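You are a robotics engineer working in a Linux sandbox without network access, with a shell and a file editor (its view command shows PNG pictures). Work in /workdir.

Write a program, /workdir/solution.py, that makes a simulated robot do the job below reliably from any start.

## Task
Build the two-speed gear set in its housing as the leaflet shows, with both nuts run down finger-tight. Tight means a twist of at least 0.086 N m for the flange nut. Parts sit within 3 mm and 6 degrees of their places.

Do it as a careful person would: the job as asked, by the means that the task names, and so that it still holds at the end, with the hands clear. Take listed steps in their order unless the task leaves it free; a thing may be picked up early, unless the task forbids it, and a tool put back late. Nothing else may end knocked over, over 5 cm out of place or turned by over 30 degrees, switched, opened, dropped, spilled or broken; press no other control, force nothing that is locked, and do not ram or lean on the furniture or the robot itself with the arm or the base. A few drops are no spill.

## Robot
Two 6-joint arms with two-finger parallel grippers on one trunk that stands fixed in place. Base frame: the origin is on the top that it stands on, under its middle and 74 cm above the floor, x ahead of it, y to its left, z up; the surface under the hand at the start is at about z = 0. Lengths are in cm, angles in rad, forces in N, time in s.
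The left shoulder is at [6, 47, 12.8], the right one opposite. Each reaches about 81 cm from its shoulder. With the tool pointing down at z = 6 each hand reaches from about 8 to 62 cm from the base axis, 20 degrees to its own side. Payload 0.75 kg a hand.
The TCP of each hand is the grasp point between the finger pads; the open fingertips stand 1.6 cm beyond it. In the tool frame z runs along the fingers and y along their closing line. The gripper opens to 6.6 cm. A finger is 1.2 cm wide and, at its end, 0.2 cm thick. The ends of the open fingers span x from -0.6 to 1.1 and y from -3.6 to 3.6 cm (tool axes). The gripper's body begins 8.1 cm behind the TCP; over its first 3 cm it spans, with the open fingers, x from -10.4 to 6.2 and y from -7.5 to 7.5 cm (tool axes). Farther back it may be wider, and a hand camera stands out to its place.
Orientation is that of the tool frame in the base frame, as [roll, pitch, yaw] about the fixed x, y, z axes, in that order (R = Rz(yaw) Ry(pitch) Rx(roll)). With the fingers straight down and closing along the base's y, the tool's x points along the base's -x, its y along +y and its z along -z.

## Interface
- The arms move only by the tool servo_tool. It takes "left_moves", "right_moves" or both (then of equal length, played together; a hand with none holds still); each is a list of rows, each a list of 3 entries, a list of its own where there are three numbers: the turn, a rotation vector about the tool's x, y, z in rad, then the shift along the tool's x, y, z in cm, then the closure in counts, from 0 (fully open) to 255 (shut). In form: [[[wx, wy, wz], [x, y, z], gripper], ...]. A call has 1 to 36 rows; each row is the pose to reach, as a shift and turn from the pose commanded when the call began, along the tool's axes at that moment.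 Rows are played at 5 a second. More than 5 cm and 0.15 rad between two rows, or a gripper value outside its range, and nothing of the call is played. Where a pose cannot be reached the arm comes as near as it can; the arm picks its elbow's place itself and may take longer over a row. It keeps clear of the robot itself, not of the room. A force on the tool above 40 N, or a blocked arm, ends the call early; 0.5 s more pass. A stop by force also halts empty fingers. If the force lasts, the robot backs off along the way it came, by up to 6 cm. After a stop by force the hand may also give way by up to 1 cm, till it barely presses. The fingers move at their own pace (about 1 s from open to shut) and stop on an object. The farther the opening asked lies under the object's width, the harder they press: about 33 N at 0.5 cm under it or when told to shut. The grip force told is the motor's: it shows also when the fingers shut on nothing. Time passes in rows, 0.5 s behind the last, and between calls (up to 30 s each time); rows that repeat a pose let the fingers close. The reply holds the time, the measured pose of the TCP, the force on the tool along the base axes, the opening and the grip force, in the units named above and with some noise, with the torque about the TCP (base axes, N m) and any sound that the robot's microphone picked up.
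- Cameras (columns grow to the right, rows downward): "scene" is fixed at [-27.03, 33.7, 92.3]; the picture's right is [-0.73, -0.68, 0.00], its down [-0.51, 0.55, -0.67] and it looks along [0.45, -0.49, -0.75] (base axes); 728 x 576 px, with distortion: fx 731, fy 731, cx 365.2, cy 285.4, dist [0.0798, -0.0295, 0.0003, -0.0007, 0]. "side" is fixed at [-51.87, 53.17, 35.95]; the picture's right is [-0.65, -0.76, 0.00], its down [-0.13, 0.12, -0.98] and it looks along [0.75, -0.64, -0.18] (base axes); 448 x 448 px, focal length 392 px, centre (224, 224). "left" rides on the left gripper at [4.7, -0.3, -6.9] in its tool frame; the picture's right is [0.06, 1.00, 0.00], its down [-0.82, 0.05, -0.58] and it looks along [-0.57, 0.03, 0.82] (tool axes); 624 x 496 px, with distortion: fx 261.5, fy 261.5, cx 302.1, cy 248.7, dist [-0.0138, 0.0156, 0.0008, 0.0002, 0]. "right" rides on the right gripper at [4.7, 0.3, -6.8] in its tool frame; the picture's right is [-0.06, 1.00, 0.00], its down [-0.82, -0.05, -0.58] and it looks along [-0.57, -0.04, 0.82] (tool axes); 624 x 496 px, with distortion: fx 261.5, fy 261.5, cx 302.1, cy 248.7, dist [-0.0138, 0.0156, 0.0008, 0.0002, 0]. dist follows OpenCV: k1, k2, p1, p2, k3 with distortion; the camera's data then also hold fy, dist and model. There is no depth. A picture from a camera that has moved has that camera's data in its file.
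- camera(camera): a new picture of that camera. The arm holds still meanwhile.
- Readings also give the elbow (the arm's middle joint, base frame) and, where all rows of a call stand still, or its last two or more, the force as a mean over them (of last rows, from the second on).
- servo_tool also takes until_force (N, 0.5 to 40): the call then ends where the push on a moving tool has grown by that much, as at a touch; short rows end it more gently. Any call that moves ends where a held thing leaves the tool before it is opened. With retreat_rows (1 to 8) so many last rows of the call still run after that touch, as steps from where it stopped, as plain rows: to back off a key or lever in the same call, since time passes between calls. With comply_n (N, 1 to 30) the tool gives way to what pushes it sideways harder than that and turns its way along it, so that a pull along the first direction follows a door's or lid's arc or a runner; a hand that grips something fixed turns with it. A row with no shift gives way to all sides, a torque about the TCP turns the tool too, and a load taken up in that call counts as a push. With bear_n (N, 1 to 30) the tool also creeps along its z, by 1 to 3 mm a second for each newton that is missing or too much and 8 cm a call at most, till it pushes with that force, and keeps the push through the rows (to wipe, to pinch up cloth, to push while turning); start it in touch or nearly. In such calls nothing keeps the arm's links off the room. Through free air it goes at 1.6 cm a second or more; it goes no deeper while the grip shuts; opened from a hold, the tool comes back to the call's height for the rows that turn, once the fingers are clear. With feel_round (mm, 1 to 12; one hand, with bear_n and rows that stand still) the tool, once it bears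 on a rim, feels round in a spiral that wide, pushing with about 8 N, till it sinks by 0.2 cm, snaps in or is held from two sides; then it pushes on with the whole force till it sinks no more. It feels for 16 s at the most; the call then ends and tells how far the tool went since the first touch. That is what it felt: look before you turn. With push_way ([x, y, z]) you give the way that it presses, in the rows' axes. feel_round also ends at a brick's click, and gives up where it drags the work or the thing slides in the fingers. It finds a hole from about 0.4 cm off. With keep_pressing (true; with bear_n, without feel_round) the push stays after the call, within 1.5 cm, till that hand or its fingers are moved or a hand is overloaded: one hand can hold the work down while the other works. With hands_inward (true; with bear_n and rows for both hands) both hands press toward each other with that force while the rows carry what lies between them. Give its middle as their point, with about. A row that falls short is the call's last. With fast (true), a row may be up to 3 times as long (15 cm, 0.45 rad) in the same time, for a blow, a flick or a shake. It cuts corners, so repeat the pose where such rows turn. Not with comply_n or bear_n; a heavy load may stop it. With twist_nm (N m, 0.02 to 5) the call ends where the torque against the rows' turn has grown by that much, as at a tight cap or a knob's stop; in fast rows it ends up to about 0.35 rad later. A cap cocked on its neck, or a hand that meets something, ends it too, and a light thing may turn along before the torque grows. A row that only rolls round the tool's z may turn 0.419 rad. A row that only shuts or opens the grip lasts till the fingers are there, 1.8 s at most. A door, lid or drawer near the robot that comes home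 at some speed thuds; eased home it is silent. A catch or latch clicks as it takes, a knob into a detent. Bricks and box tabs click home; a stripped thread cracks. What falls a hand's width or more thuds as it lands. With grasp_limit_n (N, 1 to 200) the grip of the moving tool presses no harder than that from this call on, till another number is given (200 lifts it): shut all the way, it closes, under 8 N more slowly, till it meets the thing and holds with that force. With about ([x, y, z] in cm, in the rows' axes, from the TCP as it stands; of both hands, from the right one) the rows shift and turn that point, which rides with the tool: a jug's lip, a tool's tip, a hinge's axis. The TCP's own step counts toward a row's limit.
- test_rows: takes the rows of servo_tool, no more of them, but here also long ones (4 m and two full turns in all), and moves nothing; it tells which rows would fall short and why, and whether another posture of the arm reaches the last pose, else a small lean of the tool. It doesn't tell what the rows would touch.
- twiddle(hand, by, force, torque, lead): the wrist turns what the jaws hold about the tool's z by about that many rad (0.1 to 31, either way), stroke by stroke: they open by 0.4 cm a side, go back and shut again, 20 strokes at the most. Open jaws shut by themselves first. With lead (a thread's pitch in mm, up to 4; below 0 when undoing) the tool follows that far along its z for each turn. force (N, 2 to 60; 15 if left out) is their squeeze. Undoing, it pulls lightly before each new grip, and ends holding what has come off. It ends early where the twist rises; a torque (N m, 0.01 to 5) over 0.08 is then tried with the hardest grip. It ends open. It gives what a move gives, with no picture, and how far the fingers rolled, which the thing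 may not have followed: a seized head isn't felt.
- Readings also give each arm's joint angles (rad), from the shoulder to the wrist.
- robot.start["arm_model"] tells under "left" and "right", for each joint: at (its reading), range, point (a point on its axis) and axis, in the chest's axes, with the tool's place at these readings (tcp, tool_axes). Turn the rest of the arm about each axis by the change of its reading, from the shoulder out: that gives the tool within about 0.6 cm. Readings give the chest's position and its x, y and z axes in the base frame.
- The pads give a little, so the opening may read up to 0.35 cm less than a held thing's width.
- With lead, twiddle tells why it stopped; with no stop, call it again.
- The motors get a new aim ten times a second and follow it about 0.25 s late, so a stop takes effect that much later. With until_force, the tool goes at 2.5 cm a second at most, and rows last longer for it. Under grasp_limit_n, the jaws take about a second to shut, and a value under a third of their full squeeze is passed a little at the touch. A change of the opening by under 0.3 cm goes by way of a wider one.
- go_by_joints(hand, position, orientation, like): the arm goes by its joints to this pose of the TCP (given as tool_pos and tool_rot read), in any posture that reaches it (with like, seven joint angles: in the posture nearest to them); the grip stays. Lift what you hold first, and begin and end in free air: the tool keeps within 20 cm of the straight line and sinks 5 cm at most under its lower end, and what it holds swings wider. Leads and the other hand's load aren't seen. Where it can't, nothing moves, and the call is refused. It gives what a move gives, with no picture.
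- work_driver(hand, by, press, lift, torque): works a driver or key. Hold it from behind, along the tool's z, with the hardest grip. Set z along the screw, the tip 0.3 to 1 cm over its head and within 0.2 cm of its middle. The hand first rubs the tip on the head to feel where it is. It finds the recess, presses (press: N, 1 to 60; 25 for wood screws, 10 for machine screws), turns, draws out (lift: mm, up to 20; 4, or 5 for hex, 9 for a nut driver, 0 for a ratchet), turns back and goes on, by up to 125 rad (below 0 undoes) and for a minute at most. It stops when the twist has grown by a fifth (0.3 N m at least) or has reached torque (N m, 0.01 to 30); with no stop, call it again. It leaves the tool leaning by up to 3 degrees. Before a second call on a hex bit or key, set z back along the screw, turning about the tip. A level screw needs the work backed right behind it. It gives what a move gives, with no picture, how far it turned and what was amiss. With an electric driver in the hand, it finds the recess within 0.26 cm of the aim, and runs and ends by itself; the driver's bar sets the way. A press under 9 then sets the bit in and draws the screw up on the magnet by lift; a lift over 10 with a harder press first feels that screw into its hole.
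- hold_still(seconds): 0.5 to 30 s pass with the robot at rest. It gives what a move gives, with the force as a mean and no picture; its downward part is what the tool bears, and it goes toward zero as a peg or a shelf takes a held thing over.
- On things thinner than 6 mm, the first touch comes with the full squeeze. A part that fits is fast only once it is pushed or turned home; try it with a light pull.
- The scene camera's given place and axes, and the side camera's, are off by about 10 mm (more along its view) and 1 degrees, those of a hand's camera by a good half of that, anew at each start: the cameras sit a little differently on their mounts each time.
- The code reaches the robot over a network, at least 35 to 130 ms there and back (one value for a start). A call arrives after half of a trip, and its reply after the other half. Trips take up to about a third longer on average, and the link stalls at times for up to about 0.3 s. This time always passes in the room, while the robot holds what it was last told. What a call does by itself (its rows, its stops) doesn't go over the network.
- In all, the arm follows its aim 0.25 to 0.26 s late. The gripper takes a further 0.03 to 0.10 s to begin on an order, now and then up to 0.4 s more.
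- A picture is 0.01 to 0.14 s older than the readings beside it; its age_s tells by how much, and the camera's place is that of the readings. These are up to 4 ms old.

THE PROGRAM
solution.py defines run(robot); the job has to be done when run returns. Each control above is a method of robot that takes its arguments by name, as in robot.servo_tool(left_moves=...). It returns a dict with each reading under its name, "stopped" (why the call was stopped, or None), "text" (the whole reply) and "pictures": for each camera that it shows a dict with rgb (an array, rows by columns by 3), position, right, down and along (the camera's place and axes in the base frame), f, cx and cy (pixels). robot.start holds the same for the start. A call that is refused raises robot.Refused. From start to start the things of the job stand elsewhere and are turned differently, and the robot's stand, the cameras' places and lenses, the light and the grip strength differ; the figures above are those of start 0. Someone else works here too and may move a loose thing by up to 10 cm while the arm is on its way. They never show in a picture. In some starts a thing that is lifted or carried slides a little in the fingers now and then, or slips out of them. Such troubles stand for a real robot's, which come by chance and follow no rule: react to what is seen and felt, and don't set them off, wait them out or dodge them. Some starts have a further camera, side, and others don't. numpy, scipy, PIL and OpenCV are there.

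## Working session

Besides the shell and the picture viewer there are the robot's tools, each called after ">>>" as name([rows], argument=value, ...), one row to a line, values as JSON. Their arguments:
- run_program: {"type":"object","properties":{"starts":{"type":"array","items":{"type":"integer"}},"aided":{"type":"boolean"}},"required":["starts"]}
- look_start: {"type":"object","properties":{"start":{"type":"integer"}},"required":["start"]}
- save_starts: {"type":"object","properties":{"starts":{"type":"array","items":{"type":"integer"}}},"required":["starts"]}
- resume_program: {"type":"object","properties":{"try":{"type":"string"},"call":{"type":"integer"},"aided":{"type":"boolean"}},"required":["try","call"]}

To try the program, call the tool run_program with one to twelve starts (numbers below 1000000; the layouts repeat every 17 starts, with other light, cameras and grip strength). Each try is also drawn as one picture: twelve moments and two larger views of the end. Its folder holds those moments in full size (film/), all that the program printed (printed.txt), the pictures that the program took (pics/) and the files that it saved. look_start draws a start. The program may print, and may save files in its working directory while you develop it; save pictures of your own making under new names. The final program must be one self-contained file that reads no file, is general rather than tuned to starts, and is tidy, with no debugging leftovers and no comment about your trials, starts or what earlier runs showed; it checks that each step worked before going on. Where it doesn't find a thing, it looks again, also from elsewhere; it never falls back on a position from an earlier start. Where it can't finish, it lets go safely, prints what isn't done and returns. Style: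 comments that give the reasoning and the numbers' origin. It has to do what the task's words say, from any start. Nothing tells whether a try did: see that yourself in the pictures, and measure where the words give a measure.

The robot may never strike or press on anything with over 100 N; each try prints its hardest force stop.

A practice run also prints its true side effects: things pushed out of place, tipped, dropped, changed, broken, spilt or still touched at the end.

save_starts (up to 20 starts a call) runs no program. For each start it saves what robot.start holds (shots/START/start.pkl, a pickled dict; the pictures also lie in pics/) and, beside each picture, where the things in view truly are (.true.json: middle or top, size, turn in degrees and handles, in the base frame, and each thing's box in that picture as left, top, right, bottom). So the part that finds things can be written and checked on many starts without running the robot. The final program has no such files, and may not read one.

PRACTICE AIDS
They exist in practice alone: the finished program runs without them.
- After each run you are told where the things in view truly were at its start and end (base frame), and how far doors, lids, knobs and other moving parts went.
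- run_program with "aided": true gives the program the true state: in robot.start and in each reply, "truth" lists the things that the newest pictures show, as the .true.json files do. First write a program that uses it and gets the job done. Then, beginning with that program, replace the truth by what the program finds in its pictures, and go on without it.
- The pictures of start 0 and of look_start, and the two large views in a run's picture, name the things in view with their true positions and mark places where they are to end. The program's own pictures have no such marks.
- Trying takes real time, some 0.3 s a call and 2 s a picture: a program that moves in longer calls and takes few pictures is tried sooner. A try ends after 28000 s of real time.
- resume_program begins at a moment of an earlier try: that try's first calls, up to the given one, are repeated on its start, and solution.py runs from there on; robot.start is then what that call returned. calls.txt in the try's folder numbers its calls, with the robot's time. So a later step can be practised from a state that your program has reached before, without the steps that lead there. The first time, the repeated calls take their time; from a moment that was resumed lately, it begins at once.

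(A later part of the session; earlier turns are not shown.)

```bash
cd /workdir && cat src/c_parts.py src/d_view.py
```

```text
# ---------------------------------------------------------------------------
# The parts. All sizes are measured in close pictures of the hand cameras.
# ---------------------------------------------------------------------------

# Axes of the gear set in the housing, whose x runs from the input to the output shaft.
INPUT, OUTPUT, RAIL_AT = (-2.06, 0.0), (2.06, 0.0), (5.48, -3.4)
STUDS = (-7.8, 0.0), (7.8, 0.0)
DECK, BOSS_TOP, PILLAR_TOP, STUD_TOP = 2.4, 5.55, 8.53, 10.48
SHAFT_TOP, PLATE_TOP = 10.2, 9.52


def housing_shape():
    s = Shape(face=0.92)
    base, block = box(-12.5, 12.5, -6.6, 6.6), box(-9.6, 9.6, -4.98, 3.6, 1.19)
    s.slab(base * 0.995, 0, 0.92)
    s.rim(base, 0.92, 160, FAR)
    s.rim(base, 0.15, 160, NEAR)
    s.slab(block, 0.92, DECK)
    s.rim(block, DECK, 140)
    for at in itertools.product((-11.4, 11.4), (-5.5, 5.5)):
        s.slab(hexagon(1.1, *at), 0.92, 1.42)
        s.rim(hexagon(1.1, *at), 1.42, 12)
    for at in (INPUT, OUTPUT):
        s.rim(circle(1.68, *at), DECK - 0.06, 36)
    for at in STUDS:
        pillar, stud = circle(1.05, *at), circle(0.48, *at)
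        s.slab(box(at[0] - 0.3, at[0] + 0.3, 0, 2.6), DECK, 4.4)
        s.slab(circle(1.35, *at), DECK, 4.8)
        s.slab(pillar, DECK, PILLAR_TOP)
        s.rim(pillar, PILLAR_TOP, 24)
        s.wall(pillar, 6.1, PILLAR_TOP, 6)
        s.slab(stud, PILLAR_TOP, STUD_TOP)
        s.rim(stud, PILLAR_TOP, 16, NEAR)
        s.wall(stud, PILLAR_TOP, STUD_TOP, 8)
        s.rim(circle(0.41, *at), STUD_TOP, 16, FAR)
    boss = circle(0.97, *RAIL_AT)
    s.slab(boss, DECK, BOSS_TOP)
    s.rim(boss, BOSS_TOP, 24)
    s.wall(boss, DECK, BOSS_TOP, 6)
    s.rim(circle(0.42, *RAIL_AT), BOSS_TOP - 0.04, 16)
    return s


def rack_shape():
    s = Shape(face=1.8, fold=2)
    block, ears = box(-1.8, 1.8, -6.8, 6.8, 0.3), box(-1.2, 1.2, -9, 9)
    s.slab(block, 0, 1.8)
    s.rim(block, 1.8, 100)
    s.rim(block, 0.0, 100, NEAR)
    s.slab(ears, 0, 0.3)
    s.rim(ears, 0.3, 120, keep=lambda x, y: abs(y) > 7)
    for y in (-8, 8):
        s.rim(circle(0.45, 0, y), 0.55, 16)
    return s


def bearing_shape():
    s = Shape(face=1.0, fold=0)
    s.slab(circle(1.6), 0, 0.95, circle(0.6))
    s.rim(circle(1.595), 0.85, 48, FAR)
    s.rim(circle(1.565), 0.05, 32, NEAR)
    s.rim(circle(1.332), 1.05, 48)
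    s.rim(circle(0.92), 1.05, 36)
    s.rim(circle(0.605)[::-1], 0.95, 24)
    return s


def gear_shape(teeth, root, tip, bore):
    s = Shape(face=1.3, fold=np.gcd(teeth, 6 if len(bore) == 6 else 0))
    flank = np.array([(root, 0.2), ((root + tip) / 2, 0.19), (tip, 0.07)])
    tooth = np.r_[flank * [1, -1], flank[::-1]] @ [1, 1j]
    ring = np.outer(np.exp(2j * PI * np.arange(teeth) / teeth), tooth).ravel()
    outline = np.c_[ring.real, ring.imag]
    s.slab(outline, 0.1, 1.3, bore)
    s.slab(circle(1.1), 0, 1.4, bore)
    for z, side in (1.3, ROUND), (0.1, NEAR):
        s.rim(outline, z, 11 * teeth, side, keep=lambda x, y: np.hypot(x, y) > root + 0.2)
    s.rim(bore[::-1], 1.37, 30)
    return s


def sleeve_shape():
    s = Shape(face=2.0, fold=0)
    outside, bore = circle(1.093), circle(0.8)
    s.slab(outside, 0, 2, bore)
    s.rim(outside, 1.98, 48)
    s.rim(bore[::-1], 1.98, 36)
    s.rim(outside, 0.05, 48, NEAR)
    s.wall(outside, 0, 2, 12)
    s.rim(outside, 0, 36, UNDER)
    s.rim(bore[::-1], 0, 30, UNDER)
    return s


def collar_shape():
    s = Shape(face=2.0, fold=0)
    for radius, z0, z1 in (1.6, 0, 0.55), (1.2, 0, 2), (1.6, 1.45, 1.95):
        s.slab(circle(radius), z0, z1, circle(0.71))
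    s.rim(circle(1.603), 1.95, 60)
    s.rim(circle(0.72)[::-1], 1.92, 36)
    for z in 0.08, 0.52, 1.49:
        s.rim(circle(1.6), z, 24, NEAR)
    for radius, z0, z1 in (1.6, 0, 0.55), (1.2, 0.55, 1.45), (1.6, 1.45, 2):
        s.wall(circle(radius), z0, z1, 3)
    s.rim(circle(1.6), 0, 48, UNDER)
    s.rim(circle(0.72)[::-1], 0, 30, UNDER)
    return s


def nut_shape():
    s = Shape(face=1.0, fold=6)
    s.slab(circle(1.03), 0, 0.2, circle(0.5))
    s.slab(hexagon(1.72), 0, 1, circle(0.5))
    s.rim(hexagon(1.72), 1.0, 48)
    s.rim(circle(0.5)[::-1], 1.0, 30)
    s.rim(circle(1.03), 0.05, 30, NEAR)
    s.wall(hexagon(1.72), 0.2, 1, 4)
    s.rim(circle(1.03), 0, 48, UNDER)
    s.rim(circle(0.5)[::-1], 0, 30, UNDER)
    for corner in hexagon(1.72):
        s.line([*corner, 0.1], [*corner, 1.1], 6)
    return s


def shaft_shape(body, fold):
    s = Shape(face=8.2, fold=fold)
    journal, shoulder = circle(0.58), circle(0.98)
    for outline, z0, z1 in (journal, 0, 8.1), (shoulder, 1, 1.5), (body, 1.5, 6.3):
        s.slab(outline, z0, z1)
    s.rim(journal, 0.12, 16, NEAR)
    s.rim(shoulder, 1.02, 24, NEAR)
    s.rim(shoulder, 1.5, 40)
    s.rim(body, 1.5, 24, NEAR)
    s.wall(body, 1.5, 6.3, 16)
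    s.wall(journal, 6.4, 8.1, 8)
    s.rim(journal, 8.06, 24)
    s.rim(circle(0.44), 8.2, 16)
    for corner in body[:fold]:
        s.line([*corner, 1.5], [*corner, 6.3], 16)
    return s


def rail_shape():
    s = Shape(face=6.8, fold=0)
    s.slab(circle(0.39), 0, 6.72)
    s.wall(circle(0.39), 0.1, 6.7, 26)
    s.rim(circle(0.39), 0.1, 16, NEAR)
    s.rim(circle(0.39), 6.72, 24, FAR)
    s.rim(circle(0.34), 6.75, 20, NEAR)
    return s


def fork_shape():
    """The origin is under the boss, and the prongs point along -x."""
    s = Shape(face=0.6)
    half = np.array([(-0.6, 0.68), (-3.1, 1.02), (-4.01, 1.85), (-5.58, 1.85), (-5.58, 1.5),
                     (-5.13, 1.28), (-4.31, 1.28), (-3.57, 0.55)])
    blade, boss = np.r_[half, half[::-1] * [1, -1]], circle(0.98)
    s.slab(blade, 0, 0.6)
    s.rim(blade, 0.6, 130, keep=lambda x, y: x < -0.9)
    s.rim(blade, 0.02, 130, NEAR, keep=lambda x, y: x < -0.9)
    s.slab(boss, 0, 2.4, circle(0.43))
    s.rim(boss, 2.38, 36)
    s.rim(boss, 0.02, 36, NEAR, keep=lambda x, y: x > -0.6)
    s.wall(boss, 0.5, 2.4, 8)
    s.rim(circle(0.43)[::-1], 2.33, 20)
    s.rim(blade, 0, 130, UNDER, keep=lambda x, y: x < -0.7)
    s.rim(boss, 0, 36, UNDER, keep=lambda x, y: x > -0.6)
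    s.rim(circle(0.43)[::-1], 0, 20, UNDER)
    return s


def plate_shape():
    s = Shape(face=1.0)
    bar, tab = box(-9.17, 9.17, -2.27, 2.27, 1.2), box(4.28, 6.68, -4.6, -1.4, 0.8)
    holes = [circle(0.53, *at) for at in STUDS] + [circle(0.47, *RAIL_AT)]
    pockets = [circle(1.66, *at) for at in (INPUT, OUTPUT)]
    bores = [circle(0.99, *at) for at in (INPUT, OUTPUT)]
    s.slab(bar, 0, 0.5, *holes, *bores)
    s.slab(bar, 0.5, 1, *holes, *pockets)
    s.slab(tab, 0, 1, *holes)
    for z, side in (1.0, FAR), (0.0, NEAR):
        s.rim(bar, z, 150, side, keep=lambda x, y: (y > 0) | (abs(x - 5.48) > 1.3))
        s.rim(tab, z, 40, side, keep=lambda x, y: y < -2.4)
    for hole in holes:
        s.rim(hole[::-1], 0.93, 20)
    for pocket, bore in zip(pockets, bores):
        s.rim(pocket[::-1], 0.95, 36)
        s.rim(bore[::-1], 0.5, 24)
        s.rim(bore[::-1], 0.0, 24, NEAR)
    return s


def leaflet_shapes():
    """The outline of an A3 board that leans back by 0.55 rad, and stairs that enclose it."""
    outline, stairs = Shape(), Shape()
    rise = np.array([np.sin(0.55), 0, np.cos(0.55)])
    corners = [up * rise + [0, y, 0.2] for up, y in ((0, -21), (0, 21), (29.7, 21), (29.7, -21))]
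    for a, b in zip(corners, np.roll(corners, 1, 0)):
        outline.line(a, b, 40)
    marks = np.outer([0, 2, 4, 7, 10, 14, 18, 23, 30], rise)
    for low, high in zip(marks, marks[1:]):
        stairs.slab(box(low[0], high[0] + 2, -21.5, 21.5), 0, high[2])
    return outline, stairs


def post_shape(*steps):
    s = Shape()
    for radius, height in steps:
        s.slab(circle(radius), 0, height)
    return s


def kind(shape, name, colour, patch, width=0.0, grip_height=0.0, grips=24, first_grip=0.0,
         rests=((Y, 0), (Y, PI / 2))):
    """Add what tells a part from the others, and how it is held.

    patch: points of its face that have its colour. The fingertips take it at grip_height,
    where it is that wide, from one of so many evenly spread headings.
    rests: the ways it can lie on the table, as turns from upright.
    """
    shape.name, shape.colour, shape.patch = name, colour, np.insert(patch, 2, shape.face, 1)
    shape.width, shape.grip_height = width, grip_height
    shape.headings = first_grip + np.arange(grips) * 2 * PI / grips
    shape.rests = []
    for axis, angle in rests:
        corners = carry(about(axis, angle), shape.corners)
        shape.rests.append(shift(z=-corners[:, 2].min()) @ about(axis, angle))
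    return shape


SMALL, LARGE = (12, 1.26, 1.88), (18, 2.08, 2.71)
HOUSING = housing_shape()
LEAFLET, LEAFLET_BULK = leaflet_shapes()
RACK = kind(rack_shape(), "shaft rack", "bright", box(-1.4, 1.4, -6.3, 6.3, 1.3))
BEARING = kind(bearing_shape(), "ball bearing", "red", circle(1.14), 3.2, 0.48)
INPUT_SHAFT = kind(shaft_shape(hexagon(1.28), 6), "input shaft", "dark", circle(0.2), 1.16, 6.5,
                   rests=[(Y, 1.63), (Y, 0)])
OUTPUT_SHAFT = kind(shaft_shape(circle(0.685), 0), "output shaft", "bright", circle(0.2), 1.16, 6.5,
                    rests=[(Y, 1.63), (Y, 0)])
SMALL_DRIVE = kind(gear_shape(*SMALL, hexagon(1.47)), "small drive gear", "dark",
                   circle(1.05), 3.76, 0.3, 12)
SMALL_DRIVEN = kind(gear_shape(*SMALL, circle(0.72)), "small driven gear", "bright",
                    circle(1.05), 3.76, 0.3, 12)
LARGE_DRIVE = kind(gear_shape(*LARGE, hexagon(1.47)), "large drive gear", "dark",
                   circle(1.6), 5.4, 0.4, 18)
LARGE_DRIVEN = kind(gear_shape(*LARGE, circle(0.72)), "large driven gear", "bright",
                    circle(1.6), 5.4, 0.4, 18)
GEARS = SMALL_DRIVE, SMALL_DRIVEN, LARGE_DRIVE, LARGE_DRIVEN
SLEEVE = kind(sleeve_shape(), "spacer sleeve", "bronze", circle(0.97), 2.2, 0.9)
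COLLAR = kind(collar_shape(), "shift collar", "bright", circle(1.15), 3.2, 1.2)
FORK = kind(fork_shape(), "shift fork", "bronze", box(-3.2, -1.5, -0.4, 0.4, 0.3), 1.98, 1.0,
            rests=[(Y, 0), (X, PI / 2), (X, -PI / 2), (Y, PI + 0.37)])
RAIL = kind(rail_shape(), "shift rail", "bright", circle(0.15), 0.78, 5.6,
            rests=[(Y, PI / 2), (Y, 0)])
PLATE = kind(plate_shape(), "bearing plate", "dark", box(-6, 6, -1.95, 1.95, 1.9), 4.6, 0.3, 2,
             rests=[(Y, 0)])
NUT = kind(nut_shape(), "flange nut", "bright", circle(0.7), 1.72, 0.38, 12, PI / 6,
           rests=[(Y, 0), (Y, 1.78), (Y, PI)])
RODS = INPUT_SHAFT, OUTPUT_SHAFT, RAIL
# The robot's own camera post and the feet of its arms, with some room to spare.
POST, ARM_FOOT = post_shape((5.5, 8), (4, 90)), post_shape((9.5, 17))


class Thing:
    """rack: the rack that it stands in; stray: it need not stand level on bare table."""

    def __init__(self, shape, pose, rack=None, stray=False):
        self.shape, self.pose, self.rack, self.stray = shape, pose, rack, stray


# ---------------------------------------------------------------------------
# Pictures: a shape is found by laying its edges over the edges of the picture
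# ---------------------------------------------------------------------------

# share: the part of the edges in view that were found; count: how many were in view;
# weight: the inverse covariance that the picture alone gives the pose.
# Mixes of the logarithms of red, green and blue that shade does not change, and the range that a
# colour has in them, less the table's value.
HUES = {"bronze": ((1, 0, -1), 0.2, 9), "red": ((1, -2, 1), 0.27, 9),
        "bright": ((1, -2, 1), 0.055, 0.155), "dark": ((1, -2, 1), 0.13, 0.3)}
Fit = namedtuple("Fit", "pose share count weight")


def credit(fit):
    """A fit's share, discounted where few edges were in view."""
    return fit.share * fit.count / (fit.count + 15)


def sample(image, pixels, how=cv2.INTER_LINEAR):
    return cv2.remap(image, pixels.astype(np.float32), None, how)


class View:
    """A picture, the pose of its camera, and the known things that may hide others."""

    def __init__(self, picture, things=()):
        self.focal = np.array([picture["f"], picture.get("fy", picture["f"])])
        self.centre = np.array([picture["cx"], picture["cy"]])
        self.lens = np.array(picture.get("dist", np.zeros(5)), float)
        self.pose = shift(*picture["position"])
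        axes = np.array([picture["right"], picture["down"], picture["along"]]).T
        self.pose[:3, :3] = Rotation.from_matrix(axes).as_matrix()
        self.things = list(things)
        self.take(cv2.GaussianBlur(np.asarray(picture["rgb"], np.float32), (0, 0), 0.7))
        self.free = np.zeros(self.image.shape[:2], np.uint8)
        self.free[4:-4, 4:-4] = 1

    def take(self, image):
        self.image = image
        self.slope_x = cv2.Scharr(image, -1, 1, 0, scale=1 / 32)
        self.slope_y = cv2.Scharr(image, -1, 0, 1, scale=1 / 32)
        self.grain = np.median(norm(self.slope_x[::3, ::3], axis=2))

    def single_out(self, shape, table_tint):
        """Mark what has a part's hue. Round steel shows its outline in nothing else."""
        mix, low, high = HUES[shape.colour]
        hue = np.log(self.image + 3) @ mix - table_tint[1:] @ mix[::2]
        self.marked = cv2.medianBlur(np.float32(np.clip(np.minimum(hue - low, high - hue) / 0.06 + 0.5, 0, 1)), 3)
        self.marked[self.free == 0] = np.nan
        if shape.colour == "bright" and not shape.fold:
            self.take(np.dstack([0.25 * self.image, 120 * cv2.GaussianBlur(np.nan_to_num(self.marked), (0, 0), 0.7)]))

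    def pixels(self, points):
        seen = carry(inv(self.pose), points)
        depth = np.maximum(seen[..., 2], 0.3)
        x, y = np.clip(seen[..., 0] / depth, -20, 20), np.clip(seen[..., 1] / depth, -20, 20)
        k1, k2, p1, p2, k3 = self.lens
        r = np.minimum(x * x + y * y, 3)
        bend = 1 + r * (k1 + r * (k2 + r * k3))
        bent = np.stack([x * bend + 2 * p1 * x * y + p2 * (r + 2 * x * x),
                         y * bend + 2 * p2 * x * y + p1 * (r + 2 * y * y)], -1)
        return bent * self.focal + self.centre

    def cover(self, corners, margin=4):
        """Leave out what lies behind the convex body with these corners."""
        hull = cv2.convexHull(np.rint(self.pixels(corners)).astype(np.int32))
        cv2.fillConvexPoly(self.free, hull, 0)
        cv2.polylines(self.free, [hull], True, 0, 2 * margin)

    def wipe_known(self, sought):
        """Leave out the edges of the known things, so that the sought shape cannot lean on them."""
        strokes = []
        for thing in self.things:
            pose = self.fit(thing.shape, thing.pose, doubt(0.2, 0.1, 0.01, 0.03)).pose
            if sought is NUT and thing.shape is BEARING:  # its inner ring would pass for one
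                cv2.fillConvexPoly(self.marked, np.int32(self.pixels(carry(pose, BEARING.patch))), 0)
            points, ways = self.edges(thing.shape, pose)
            ends = points[:, None] + ways[:, None] * [[-0.2], [0.2]]
            strokes += list(np.rint(self.pixels(carry(pose, ends))).astype(np.int32))
        cv2.polylines(self.free, strokes, False, 0, 5)

    def shows(self, points, but=None):
        """Which points are in sight; the thing of shape and pose `but` hides none."""
        if not len(points):
            return np.zeros(0, bool)
        shown = sample(self.free, self.pixels(points)[None], cv2.INTER_NEAREST)[0] > 0
        for thing in self.things:
            if not (but and thing.shape is but[0] and apart(thing.pose, but[1]) < 2):
                local = inv(thing.pose)
                shown[shown] = ~thing.shape.hides(carry(local, points[shown]),
                                                  (local @ self.pose)[:3, 3])
        return shown

    def tints(self, points, but=None):
        """Colours of those points in sight, as logarithms: green, red and blue over green."""
        points = points[self.shows(points, but)]
        if not len(points):
            return np.full((1, 3), np.nan)
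        red, green, blue = np.log(sample(self.image, self.pixels(points)[None])[0, :, :3] + 3).T
        return np.c_[green, red - green, blue - green]

    def edges(self, shape, pose):
        points, ways = shape.edges((inv(pose) @ self.pose)[:3, 3])
        shown = self.shows(carry(pose, points), (shape, pose))
        return points[shown], ways[shown]

    def project(self, pose, points, ways):
        """Pixels of edge points, the normals there, and how far moves of pose shift them."""
        pixels = self.pixels(carry(pose, points))
        tangents = unit(self.pixels(carry(pose, points + 0.02 * ways)) - pixels)
        normals = np.c_[tangents[:, 1], -tangents[:, 0]]
        relative = inv(self.pose) @ pose
        seen = carry(relative, points)
        pull = normals * self.focal / seen[:, 2:]
        pull = np.c_[pull, -(pull * seen[:, :2]).sum(1) / seen[:, 2]] @ relative[:3, :3]
        return pixels, normals, np.c_[pull, np.cross(points, pull)]

    def slopes(self, pixels, normals):
        """Colour change across and along each edge, for a row of pixels to each normal."""
        gx = sample(self.slope_x, pixels, cv2.INTER_CUBIC)
        gy = sample(self.slope_y, pixels, cv2.INTER_CUBIC)
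        nx, ny = normals[:, 0, None, None], normals[:, 1, None, None]
        return norm(gx * nx + gy * ny, axis=2), norm(gy * nx - gx * ny, axis=2)

    def match(self, pixels, normals, reach):
        """How far off the likeliest edge lies along each normal, and how much it counts."""
        offsets = np.arange(-reach - 1, reach + 1.01, 0.5)
        across, lengthwise = self.slopes(pixels[:, None] + normals[:, None] * offsets[:, None],
                                         normals)
        inner = across[:, 1:-1]
        peak = ((inner >= across[:, :-2]) & (inner > across[:, 2:])
                & (inner > 1.5 * lengthwise[:, 1:-1]) & (inner > 3 * self.grain + 0.5))
        merit = peak * np.sqrt(inner) * np.exp(-(offsets[1:-1] / reach) ** 2)
        row, best = np.arange(len(pixels)), merit.argmax(1) + 1
        before, top, after = (across[row, best + k] for k in (-1, 0, 1))
        summit = 0.25 * (after - before) / np.maximum(2 * top - before - after, 1e-6)
        found = peak.any(1)
        return found * (offsets[best] + summit), found * top / (top + 8 * self.grain + 3)

    def fit(self, shape, pose, spread, reaches=(5, 3, 2, 1.5), expected=None):
        """Robust least squares from pose on; expected and spread are what is known before."""
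        expected = pose if expected is None else expected
        prior = inv(spread)
        for reach in reaches:
            points, ways = self.edges(shape, pose)
            if len(points) < 8:
                return Fit(expected, 0.0, 0, np.zeros((6, 6)))
            pixels, normals, moves = self.project(pose, points, ways)
            moves[:, 5] *= shape.fold > 0
            gaps, trust = self.match(pixels, normals, reach)
            change = np.zeros(6)
            for _ in range(4):
                # An edge is good to half a pixel; those that disagree fade out.
                weights = trust / 0.5 ** 2 / (1 + ((gaps - moves @ change) * 4 / reach) ** 2)
                weight = moves.T @ (moves * weights[:, None])
                pull = moves.T @ (weights * gaps) + prior @ between(pose, expected)
                change = np.linalg.solve(weight + prior, pull)
            pose = pose @ step(change)
        share = np.mean((trust > 0) & (abs(gaps - moves @ change) < 1))
        return Fit(pose, share, len(points), weight)

    def slide(self, shape, pose, reach):
        """Move the shape by up to reach pixels to where it lies best: (merit, pose)."""
        points, ways = self.edges(shape, pose)
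        if len(points) < 8:
            return 0.0, pose
        every = len(points) // 120 + 1
        pixels, normals, _ = self.project(pose, points[::every], ways[::every])
        row = np.arange(-reach, reach + 1, 2.0)
        offsets = np.stack(np.meshgrid(row, row), -1).reshape(-1, 2)
        across, lengthwise = self.slopes(pixels[:, None] + offsets, normals)
        merit = (np.maximum(across - lengthwise, 0) / (across + 8)).mean(0)
        ray = carry(inv(self.pose) @ pose, points.mean(0))
        moved = ray / ray[2] + np.r_[offsets[merit.argmax()] / self.focal, 0]
        swing = turn(np.cross(unit(ray), unit(moved)))
        return merit.max(), self.pose @ swing @ inv(self.pose) @ pose

    def hunt(self, shape, pose, spread, tries, reach):
        """A fit from afar: it starts from the best of many poses drawn from the spread."""
        draws = np.random.default_rng(0).multivariate_normal(np.zeros(6), spread, tries)
        draws[0] = 0
        starts = sorted((self.slide(shape, pose @ step(draw), reach) for draw in draws),
                        key=lambda start: -start[0])
        fits = [self.fit(shape, start, spread, (8, 6, 4, 3, 2, 1.5)[2 * (reach < 16):], pose)
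                for _, start in starts[:4]]
        return max([self.fit(shape, pose, spread)] + fits, key=credit)


class Plan:
    """A picture redrawn as seen from above, true for things at one height."""

    def __init__(self, view, middle, reach, height, cell):
        self.view, self.cell, self.height = view, cell, height
        row = np.arange(-reach, reach, cell)
        self.corner = np.asarray(middle[:2]) + row[0]
        x, y = np.meshgrid(middle[0] + row, middle[1] + row)
        pixels = view.pixels(np.dstack([x, y, np.full_like(x, height)]))
        blur = 0.4 * cell * view.focal[0] / norm(view.pose[:3, 3] - [*middle[:2], height])
        image = sample(cv2.GaussianBlur(view.image, (0, 0), blur), pixels)
        image -= cv2.GaussianBlur(image, (0, 0), 2.5)  # soft shadows are no edges
        gx, gy = (cv2.Scharr(image, -1, *order, scale=1 / 32) for order in ((1, 0), (0, 1)))
        # Doubling the angle of the slope makes dark-on-light and light-on-dark alike.
        field = np.dstack([(gx * gx - gy * gy).sum(2), 2 * (gx * gy).sum(2)])
        free = sample(view.free, pixels, cv2.INTER_NEAREST)
        field *= (free / ((gx * gx + gy * gy).sum(2) + (2 * view.grain + 2) ** 2))[..., None]
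        self.field = field

    def find(self, shape, count, yaws=None):
        """The best few places of an upright shape: (merit, pose)."""
        level = abs(shape.points[:, 2] - shape.face) < 0.15
        points, ways = (a[level, :2] @ [1, 1j] for a in (shape.points, shape.ways))
        half = int(abs(points).max() / self.cell) + 2
        if yaws is None:
            period = 2 * PI / shape.fold if shape.fold else 1e-3
            yaws = np.linspace(0, period, int(period * half / 1.5) + 1, endpoint=False)
        best, turned = np.zeros((2,) + self.field.shape[:2], np.float32)
        padded = np.pad(self.field, ((half, half), (half, half), (0, 0)))
        for yaw in yaws:
            at, doubled = points * np.exp(1j * yaw) / self.cell, -(ways * np.exp(1j * yaw)) ** 2
            stamp = np.zeros((2 * half + 1, 2 * half + 1, 2), np.float32)
            cells = tuple(np.rint([at.imag + half, at.real + half]).astype(int))
            np.add.at(stamp, cells, np.c_[doubled.real, doubled.imag] / len(points))
            merit = cv2.matchTemplate(padded, stamp, cv2.TM_CCORR)
            turned[merit > best] = yaw
            best = np.maximum(best, merit)
        found = []
        for _ in range(count):
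            _, merit, _, (i, j) = cv2.minMaxLoc(best)
            place = shift(*self.corner + self.cell * np.array([i, j]), self.height - shape.face)
            found.append((merit, place @ about(Z, turned[j, i])))
            cv2.circle(best, (i, j), half // 2, 0, -1)
        return found
```

```bash
cd /workdir && cat src/e_arm.py
```

```text
# ---------------------------------------------------------------------------
# The arms
# ---------------------------------------------------------------------------

# From the task's text and robot.start["arm_model"]: waist, shoulder, elbow and a wrist of
# three joints whose axes meet. The upper arm is cranked against the shoulder's zero.
SHOULDERS = {"left": np.array([6, 47, 12.8]), "right": np.array([6, -47, 12.8])}
UPPER_ARM, FOREARM, HAND, CRANK = 30.585, 30.0, 19.975, 0.19595
JOINT_AXES = Z, Y, Y, Z, Y, Z
DOWN = about(Y, PI)
# Joint ranges less a margin; elbow and wrist also keep away from their straight postures.
LOWEST = np.array([-2.9, -1.6, 0.55, -2.9, 0.3, -2.9])
HIGHEST = np.array([2.9, 1.15, 2.95, 2.9, 2.1, 2.9])
# Measured between aims and readings: a joint stops short by its friction (rad), the more so
# under load, and yields to that load (both in rad per N m).
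FRICTION = np.array([4.8, 3.4, 4.6, 1.7, 1.6, 5.2]) * 1e-3
BINDING = np.array([0, 1.12, 0.77, 1, 1, 0]) * 1e-3
YIELD = np.array([0, 2.35, 2.5, 4.5, 2.4, 0]) * 1e-3
# Play behind the motors, which no reading shows (rad).
PLAY = np.array([1, 1, 1.5, 3, 3, 4]) * 1e-3
# The end of a finger in the tool frame, from the task's text and the hand's own pictures.
FULL_OPEN, TIP_X, TIP_Z = 6.6, 0.2, 1.7


def links(side, joints):
    """The frames of the six joints and of the tool."""
    angles = joints + [0, CRANK, -CRANK, 0, 0, 0]
    frame, frames = shift(*SHOULDERS[side]), []
    for j, length in enumerate((0, UPPER_ARM, FOREARM, 0, 0, HAND)):
        frames.append(frame @ about(JOINT_AXES[j], angles[..., j]))
        frame = frames[-1] @ shift(z=length)
    return frames + [frame]


def posture(side, tool):
    """Joint angles for a tool pose, elbow up; out of reach the elbow comes out straight."""
    wrist = tool[..., :3, 3] - HAND * tool[..., :3, 2] - SHOULDERS[side]
    span = np.clip(norm(wrist, axis=-1), 1, UPPER_ARM + FOREARM - 1e-6)
    waist = np.arctan2(wrist[..., 1], wrist[..., 0])
    shoulder = (np.arctan2(norm(wrist[..., :2], axis=-1), wrist[..., 2])
                - np.arccos((UPPER_ARM ** 2 + span ** 2 - FOREARM ** 2) / (2 * UPPER_ARM * span)))
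    elbow = np.arccos((span ** 2 - UPPER_ARM ** 2 - FOREARM ** 2) / (2 * UPPER_ARM * FOREARM))
    rest = about(Y, -shoulder - elbow) @ about(Z, -waist) @ tool
    return np.stack([waist, shoulder - CRANK, elbow + CRANK,
                     np.arctan2(rest[..., 1, 2], rest[..., 0, 2]),
                     np.arccos(np.clip(rest[..., 2, 2], -1, 1)),
                     np.arctan2(rest[..., 2, 1], -rest[..., 2, 0])], -1)


def gravity(side, joints):
    """Torque of the arm's weight on each joint (N m), for rough masses of its three limbs."""
    frames = links(side, joints)
    torques = np.zeros(np.shape(joints))
    for k, kg, middle in (1, 0.93, [-1.2, 0, 20.7]), (2, 0.85, [0, 0, 18.2]), (5, 0.9, [-0.8, 0, 10]):
        for j in range(k + 1):
            lever = (frames[k] @ [*middle, 1])[..., :3] - frames[j][..., :3, 3]
            twist = np.cross(lever, -0.0981 * kg * UP)
            torques[..., j] += (twist * frames[j][..., :3, JOINT_AXES[j]]).sum(-1)
    return torques


def finger_edges():
    """The outline of the open fingers as their own camera sees it."""
    s = Shape()
    for side in (-1, 1):
        y = side * FULL_OPEN / 2
        s.line([-0.157, y, TIP_Z], [0.834, y, TIP_Z], 10)
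        s.line([-0.157, y, TIP_Z], [-1.243, y + side * 0.306, TIP_Z - 3], 20)
        s.line([0.834, y + side * 0.182, TIP_Z], [1.236, y + side * 1.062, TIP_Z - 2], 20)
    return s


def finger_corners(opening, side, backs):
    """The corners of a finger's cross-sections, so far back from its tip."""
    return np.array([(x, side * (opening / 2 + y), TIP_Z - back) for back in backs
                     for x in (-0.16 - 0.36 * back, 0.83 + 0.2 * back + 0.25 * max(back - 1.5, 0))
                     for y in (0.1 * back, 0.18 + 0.44 * back - 0.15 * max(back - 3, 0))])


def hand_points(opening):
    """Points on the hand's surface: fingers, body, camera and the camera's bracket."""
    sections = np.vstack([finger_corners(opening, side, np.arange(0, 7.1, 0.7))
                          for side in (-1, 1)]).reshape(-1, 2, 2, 3)
    points = [np.linspace(sections[:, 0], sections[:, 1], 4).reshape(-1, 3)]
    for x0, x1, y, z in (-2.5, 2.5, 7.5, -7.3), (3, 6.5, 1.5, -6.3), (-11, -4, 3.5, -9.2):
        points.append(list(itertools.product(np.linspace(x0, x1, 4), np.linspace(-y, y, int(y) + 2),
                                             (z, z - 4))))
    return np.vstack(points)


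def eased(rows):
    """The parts of a way that is so many full rows long, with short rows at both ends."""
    count = np.arange(1, int(rows + min(rows, 1)) + 3)
    lengths = np.minimum(np.minimum(count, count[::-1]), 3)
    return np.cumsum(lengths) / lengths.sum()


class Arm:
    """One arm. It is told true poses and makes up for what its readings get wrong."""

    # Expected size of the joints' zero errors, their bending per N m, and the camera's seat.
    TRIM_SPREAD = np.r_[[0.04] * 6, 1e-6, 0.002, 0.002, 0.01, 0.01, 0.01, [0.5] * 3, [0.01] * 3]

    def __init__(self, robot, side):
        self.robot, self.side = robot, side
        self.trim = np.zeros(18)
        self.sightings = []
        self.slack = np.eye(4)
        self.opening = FULL_OPEN
        self.read(robot.hold_still(seconds=0.5))
        self.lose_aim()
        view = View(robot.camera(camera=side)["pictures"][side])
        self.told_mount = inv(links(side, self.joints)[-1]) @ view.pose
        self.fingers = self.view = self.table_tint = None
        self.held = self.hold = None

    def read(self, reply):
        tool = shift(*reply[self.side + "_tool_pos"])
        tool[:3, :3] = Rotation.from_euler("xyz", reply[self.side + "_tool_rot"]).as_matrix()
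        self.joints = posture(self.side, tool)
        self.width = reply[self.side + "_grip_width"]
        self.twist = reply[self.side + "_wrist_torque"][2]

    def true_tool(self, joints, trim):
        bent = joints + trim[..., :6] + trim[..., 6:12] * gravity(self.side, joints)
        return links(self.side, bent)[-1]

    @property
    def tool(self):
        return self.true_tool(self.joints, self.trim) @ self.slack

    @property
    def mount(self):
        return self.told_mount @ step(self.trim[12:])

    def joints_for(self, tool):
        """The readings at which the tool is truly at that pose."""
        joints = posture(self.side, tool @ inv(self.slack)) - self.trim[:6]
        return joints - self.trim[6:12] * gravity(self.side, joints)

    def margin(self, tool):
        """How far (rad) the joints stay inside their ranges at that pose."""
        joints = self.joints_for(tool)
        return np.minimum(joints - LOWEST, HIGHEST - joints).min(-1)

    def leaned(self, tool, pivot):
        """That pose, its fingers raised away from the shoulder if it is out of reach."""
        outward = pivot - SHOULDERS[self.side]
        facing = shift(*pivot) @ about(Z, np.arctan2(outward[1], outward[0]))
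        poses = facing @ about(Y, -np.arange(0, 1.0, 0.03)) @ inv(facing) @ tool
        return poses[np.argmax(self.joints_for(poses)[:, 2] > LOWEST[2])]

    def spread(self, pose, play=PLAY):
        """Covariance that loose joints give the apparent pose of a thing at rest."""
        frames = links(self.side, self.joints)
        moves = np.array([restate(inv(frames[j]) @ pose)[:, 3 + JOINT_AXES[j]] * play[j]
                          for j in range(6)])
        return moves.T @ moves + doubt(0.02, 0.02, 0.001, 0.001)

    def aim_for(self, joints, drag=0.0):
        """The aim that brings the joints there; drag is the way each is turning, from -1 to 1."""
        load = gravity(self.side, joints)
        return joints + (FRICTION + BINDING * abs(load)) * drag - YIELD * load

    def lose_aim(self):
        """Rows are relative to an aim that cannot be read, so it has to be guessed."""
        self.aim, self.aim_gain = self.aim_for(self.joints), 1.0

    def play(self, aims, **options):
        """Send joint aims as rows, and tell whether they were all played."""
        closure = round(255 * np.clip(1 - self.opening / FULL_OPEN, 0, 1))
        while aims:
            poses = links(self.side, np.array([self.aim] + aims[:36]))[-1]
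            shifts, turns = norm(between(poses[:-1], poses[1:]).reshape(-1, 2, 3), axis=2).T
            # A call stays under half a turn, where a rotation vector would jump.
            count = max(np.searchsorted(np.cumsum(turns), 3.0), 1)
            rows = [[move[3:].tolist(), move[:3].tolist(), closure]
                    for move in between(poses[0], poses[1:count + 1])]
            reply = self.robot.servo_tool(**{self.side + "_moves": rows}, **options,
                                          fast=bool(shifts.max() > 4.9 or turns.max() > 0.148))
            self.read(reply)
            self.aim, aims = aims[count - 1].copy(), aims[count:]
            if reply["stopped"] or "out of reach" in reply["text"]:
                self.lose_aim()
                if "commanded pose is now the measured one" in reply["text"]:
                    self.aim = self.joints.copy()
                return False
        return True

    def line(self, start, end, pace):
        """Poses on the straight way, eased at both ends; pace is the longest row in cm."""
        # The hand must spin the way that its last joint allows, not the shortest way.
        change = posture(self.side, end) - posture(self.side, start)
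        spin = change[5] - change[0]
        move = between(start, end @ about(Z, -spin))
        rows = max(norm(move[:3]) / pace, (norm(move[3:]) + abs(spin)) * 20 / pace)
        return [start @ step(move * part) @ about(Z, spin * part) for part in eased(rows)]

    def move(self, *poses, pace=5.0, **how):
        return self.follow([pose for start, end in zip((self.tool,) + poses, poses)
                            for pose in self.line(start, end, pace)], **how)

    def follow(self, way, touching=False, rest=0):
        """One row to each pose, every joint aimed ahead by its friction and its sag."""
        aims, last, drag = [], self.joints, 0.0
        for joints in self.joints_for(np.array(way)):
            drag = np.clip(drag + (joints - last) / 0.0007, -1, 1)
            aims.append(self.aim_for(joints, drag))
            last = joints
        played = self.play(aims + aims[-1:] * rest)
        if played and not touching:
            # In free air, what is left of the way shows the error of the guessed aim.
            self.aim += self.aim_gain * (self.joints - last)
            self.aim_gain = max(self.aim_gain / (1 + self.aim_gain), 0.2)
        return played

    def roll(self, angle, pace, **options):
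        """Turn the last joint alone, pace rad to a row."""
        return self.play([self.aim + np.eye(6)[5] * angle * part for part in eased(abs(angle) / pace)],
                         **options)

    def grip(self, opening, push=0.0):
        """Move the fingers while the arm rests; it keeps that part of its last push."""
        self.opening = opening
        self.play([push * self.aim + (1 - push) * self.aim_for(self.joints)])

    def settle(self, pose):
        """Short moves till the tool is at pose, for friction leaves each one a little off."""
        for _ in range(4):
            dbg("  grasp off", between(self.tool, pose) * [10, 10, 10, 1e3, 1e3, 1e3])
            if (abs(between(self.tool, pose)) < [0.2, 0.25, 0.13, 0.05, 0.05, 0.08]).all():
                return
            if not self.move(pose):
                raise Trouble(f"the {self.side} hand is blocked")
        # The fingertips may stand on something: ease off first, or they drag as they shut.
        self.grip(self.opening)

    def holds(self):
        """The pads give, so the opening reads up to 0.35 cm under the part's width."""
        return -0.4 < self.width - self.held.shape.width < 0.3

    def check_hold(self):
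        if not self.holds():
            raise Trouble(f"the {self.held.shape.name} is not in the fingers")

    def look(self, things=()):
        view = View(self.robot.camera(camera=self.side)["pictures"][self.side], things)
        self.joints = posture(self.side, view.pose @ inv(self.told_mount))
        self.slack = np.eye(4)
        view.pose = self.tool @ self.mount
        if self.fingers is None and self.width > FULL_OPEN - 0.05:
            self.find_fingers(view)
        for side, backs in itertools.product((-1, 1), ((0, 1.5), (1.5, 3), (3, 7))):
            view.cover(carry(self.tool, finger_corners(self.width, side, backs)))
        return view

    def find_fingers(self, view):
        """The fingertips in the picture tell how the camera sits on the hand."""
        to_tool = restate(inv(self.mount))
        spread = to_tool @ np.diag(self.TRIM_SPREAD[12:] ** 2) @ to_tool.T
        fit = view.hunt(finger_edges(), self.tool, spread, 16, 40)
        if fit.share > 0.8:
            self.fingers = inv(view.pose) @ fit.pose, fit.weight
            self.trim[12:] = between(self.told_mount, inv(fit.pose) @ view.pose)
            view.pose = self.tool @ self.mount

    def note(self, view, fit):
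        """Keep a sighting of the housing for the calibration."""
        weight = inv(self.spread(fit.pose) + inv(fit.weight + 1e-3 * np.eye(6)))
        self.sightings.append((self.joints, inv(view.pose) @ fit.pose, np.linalg.cholesky(weight)))

    def misfit(self, trim, housing):
        """Weighted disagreement of the sightings with a trim and a housing pose."""
        errors = [trim / self.TRIM_SPREAD]
        mount = self.told_mount @ step(trim[12:])
        if self.fingers:
            seen, weight = self.fingers
            weight = inv(inv(weight + 1e-3 * np.eye(6)) + doubt(0.02, 0.05, 0.02, 0.003, TIP_Z))
            errors.append(between(seen, inv(mount)) @ np.linalg.cholesky(weight))
        if self.sightings:
            joints, seen, roots = map(np.array, zip(*self.sightings))
            off = between(seen, inv(self.true_tool(joints, trim) @ mount) @ housing)
            off = np.einsum("ni,nij->nj", off, roots)
            errors.append((off / (1 + (off ** 2).sum(1, keepdims=True) / 30) ** 0.25).ravel())
        return np.concatenate(errors)
```

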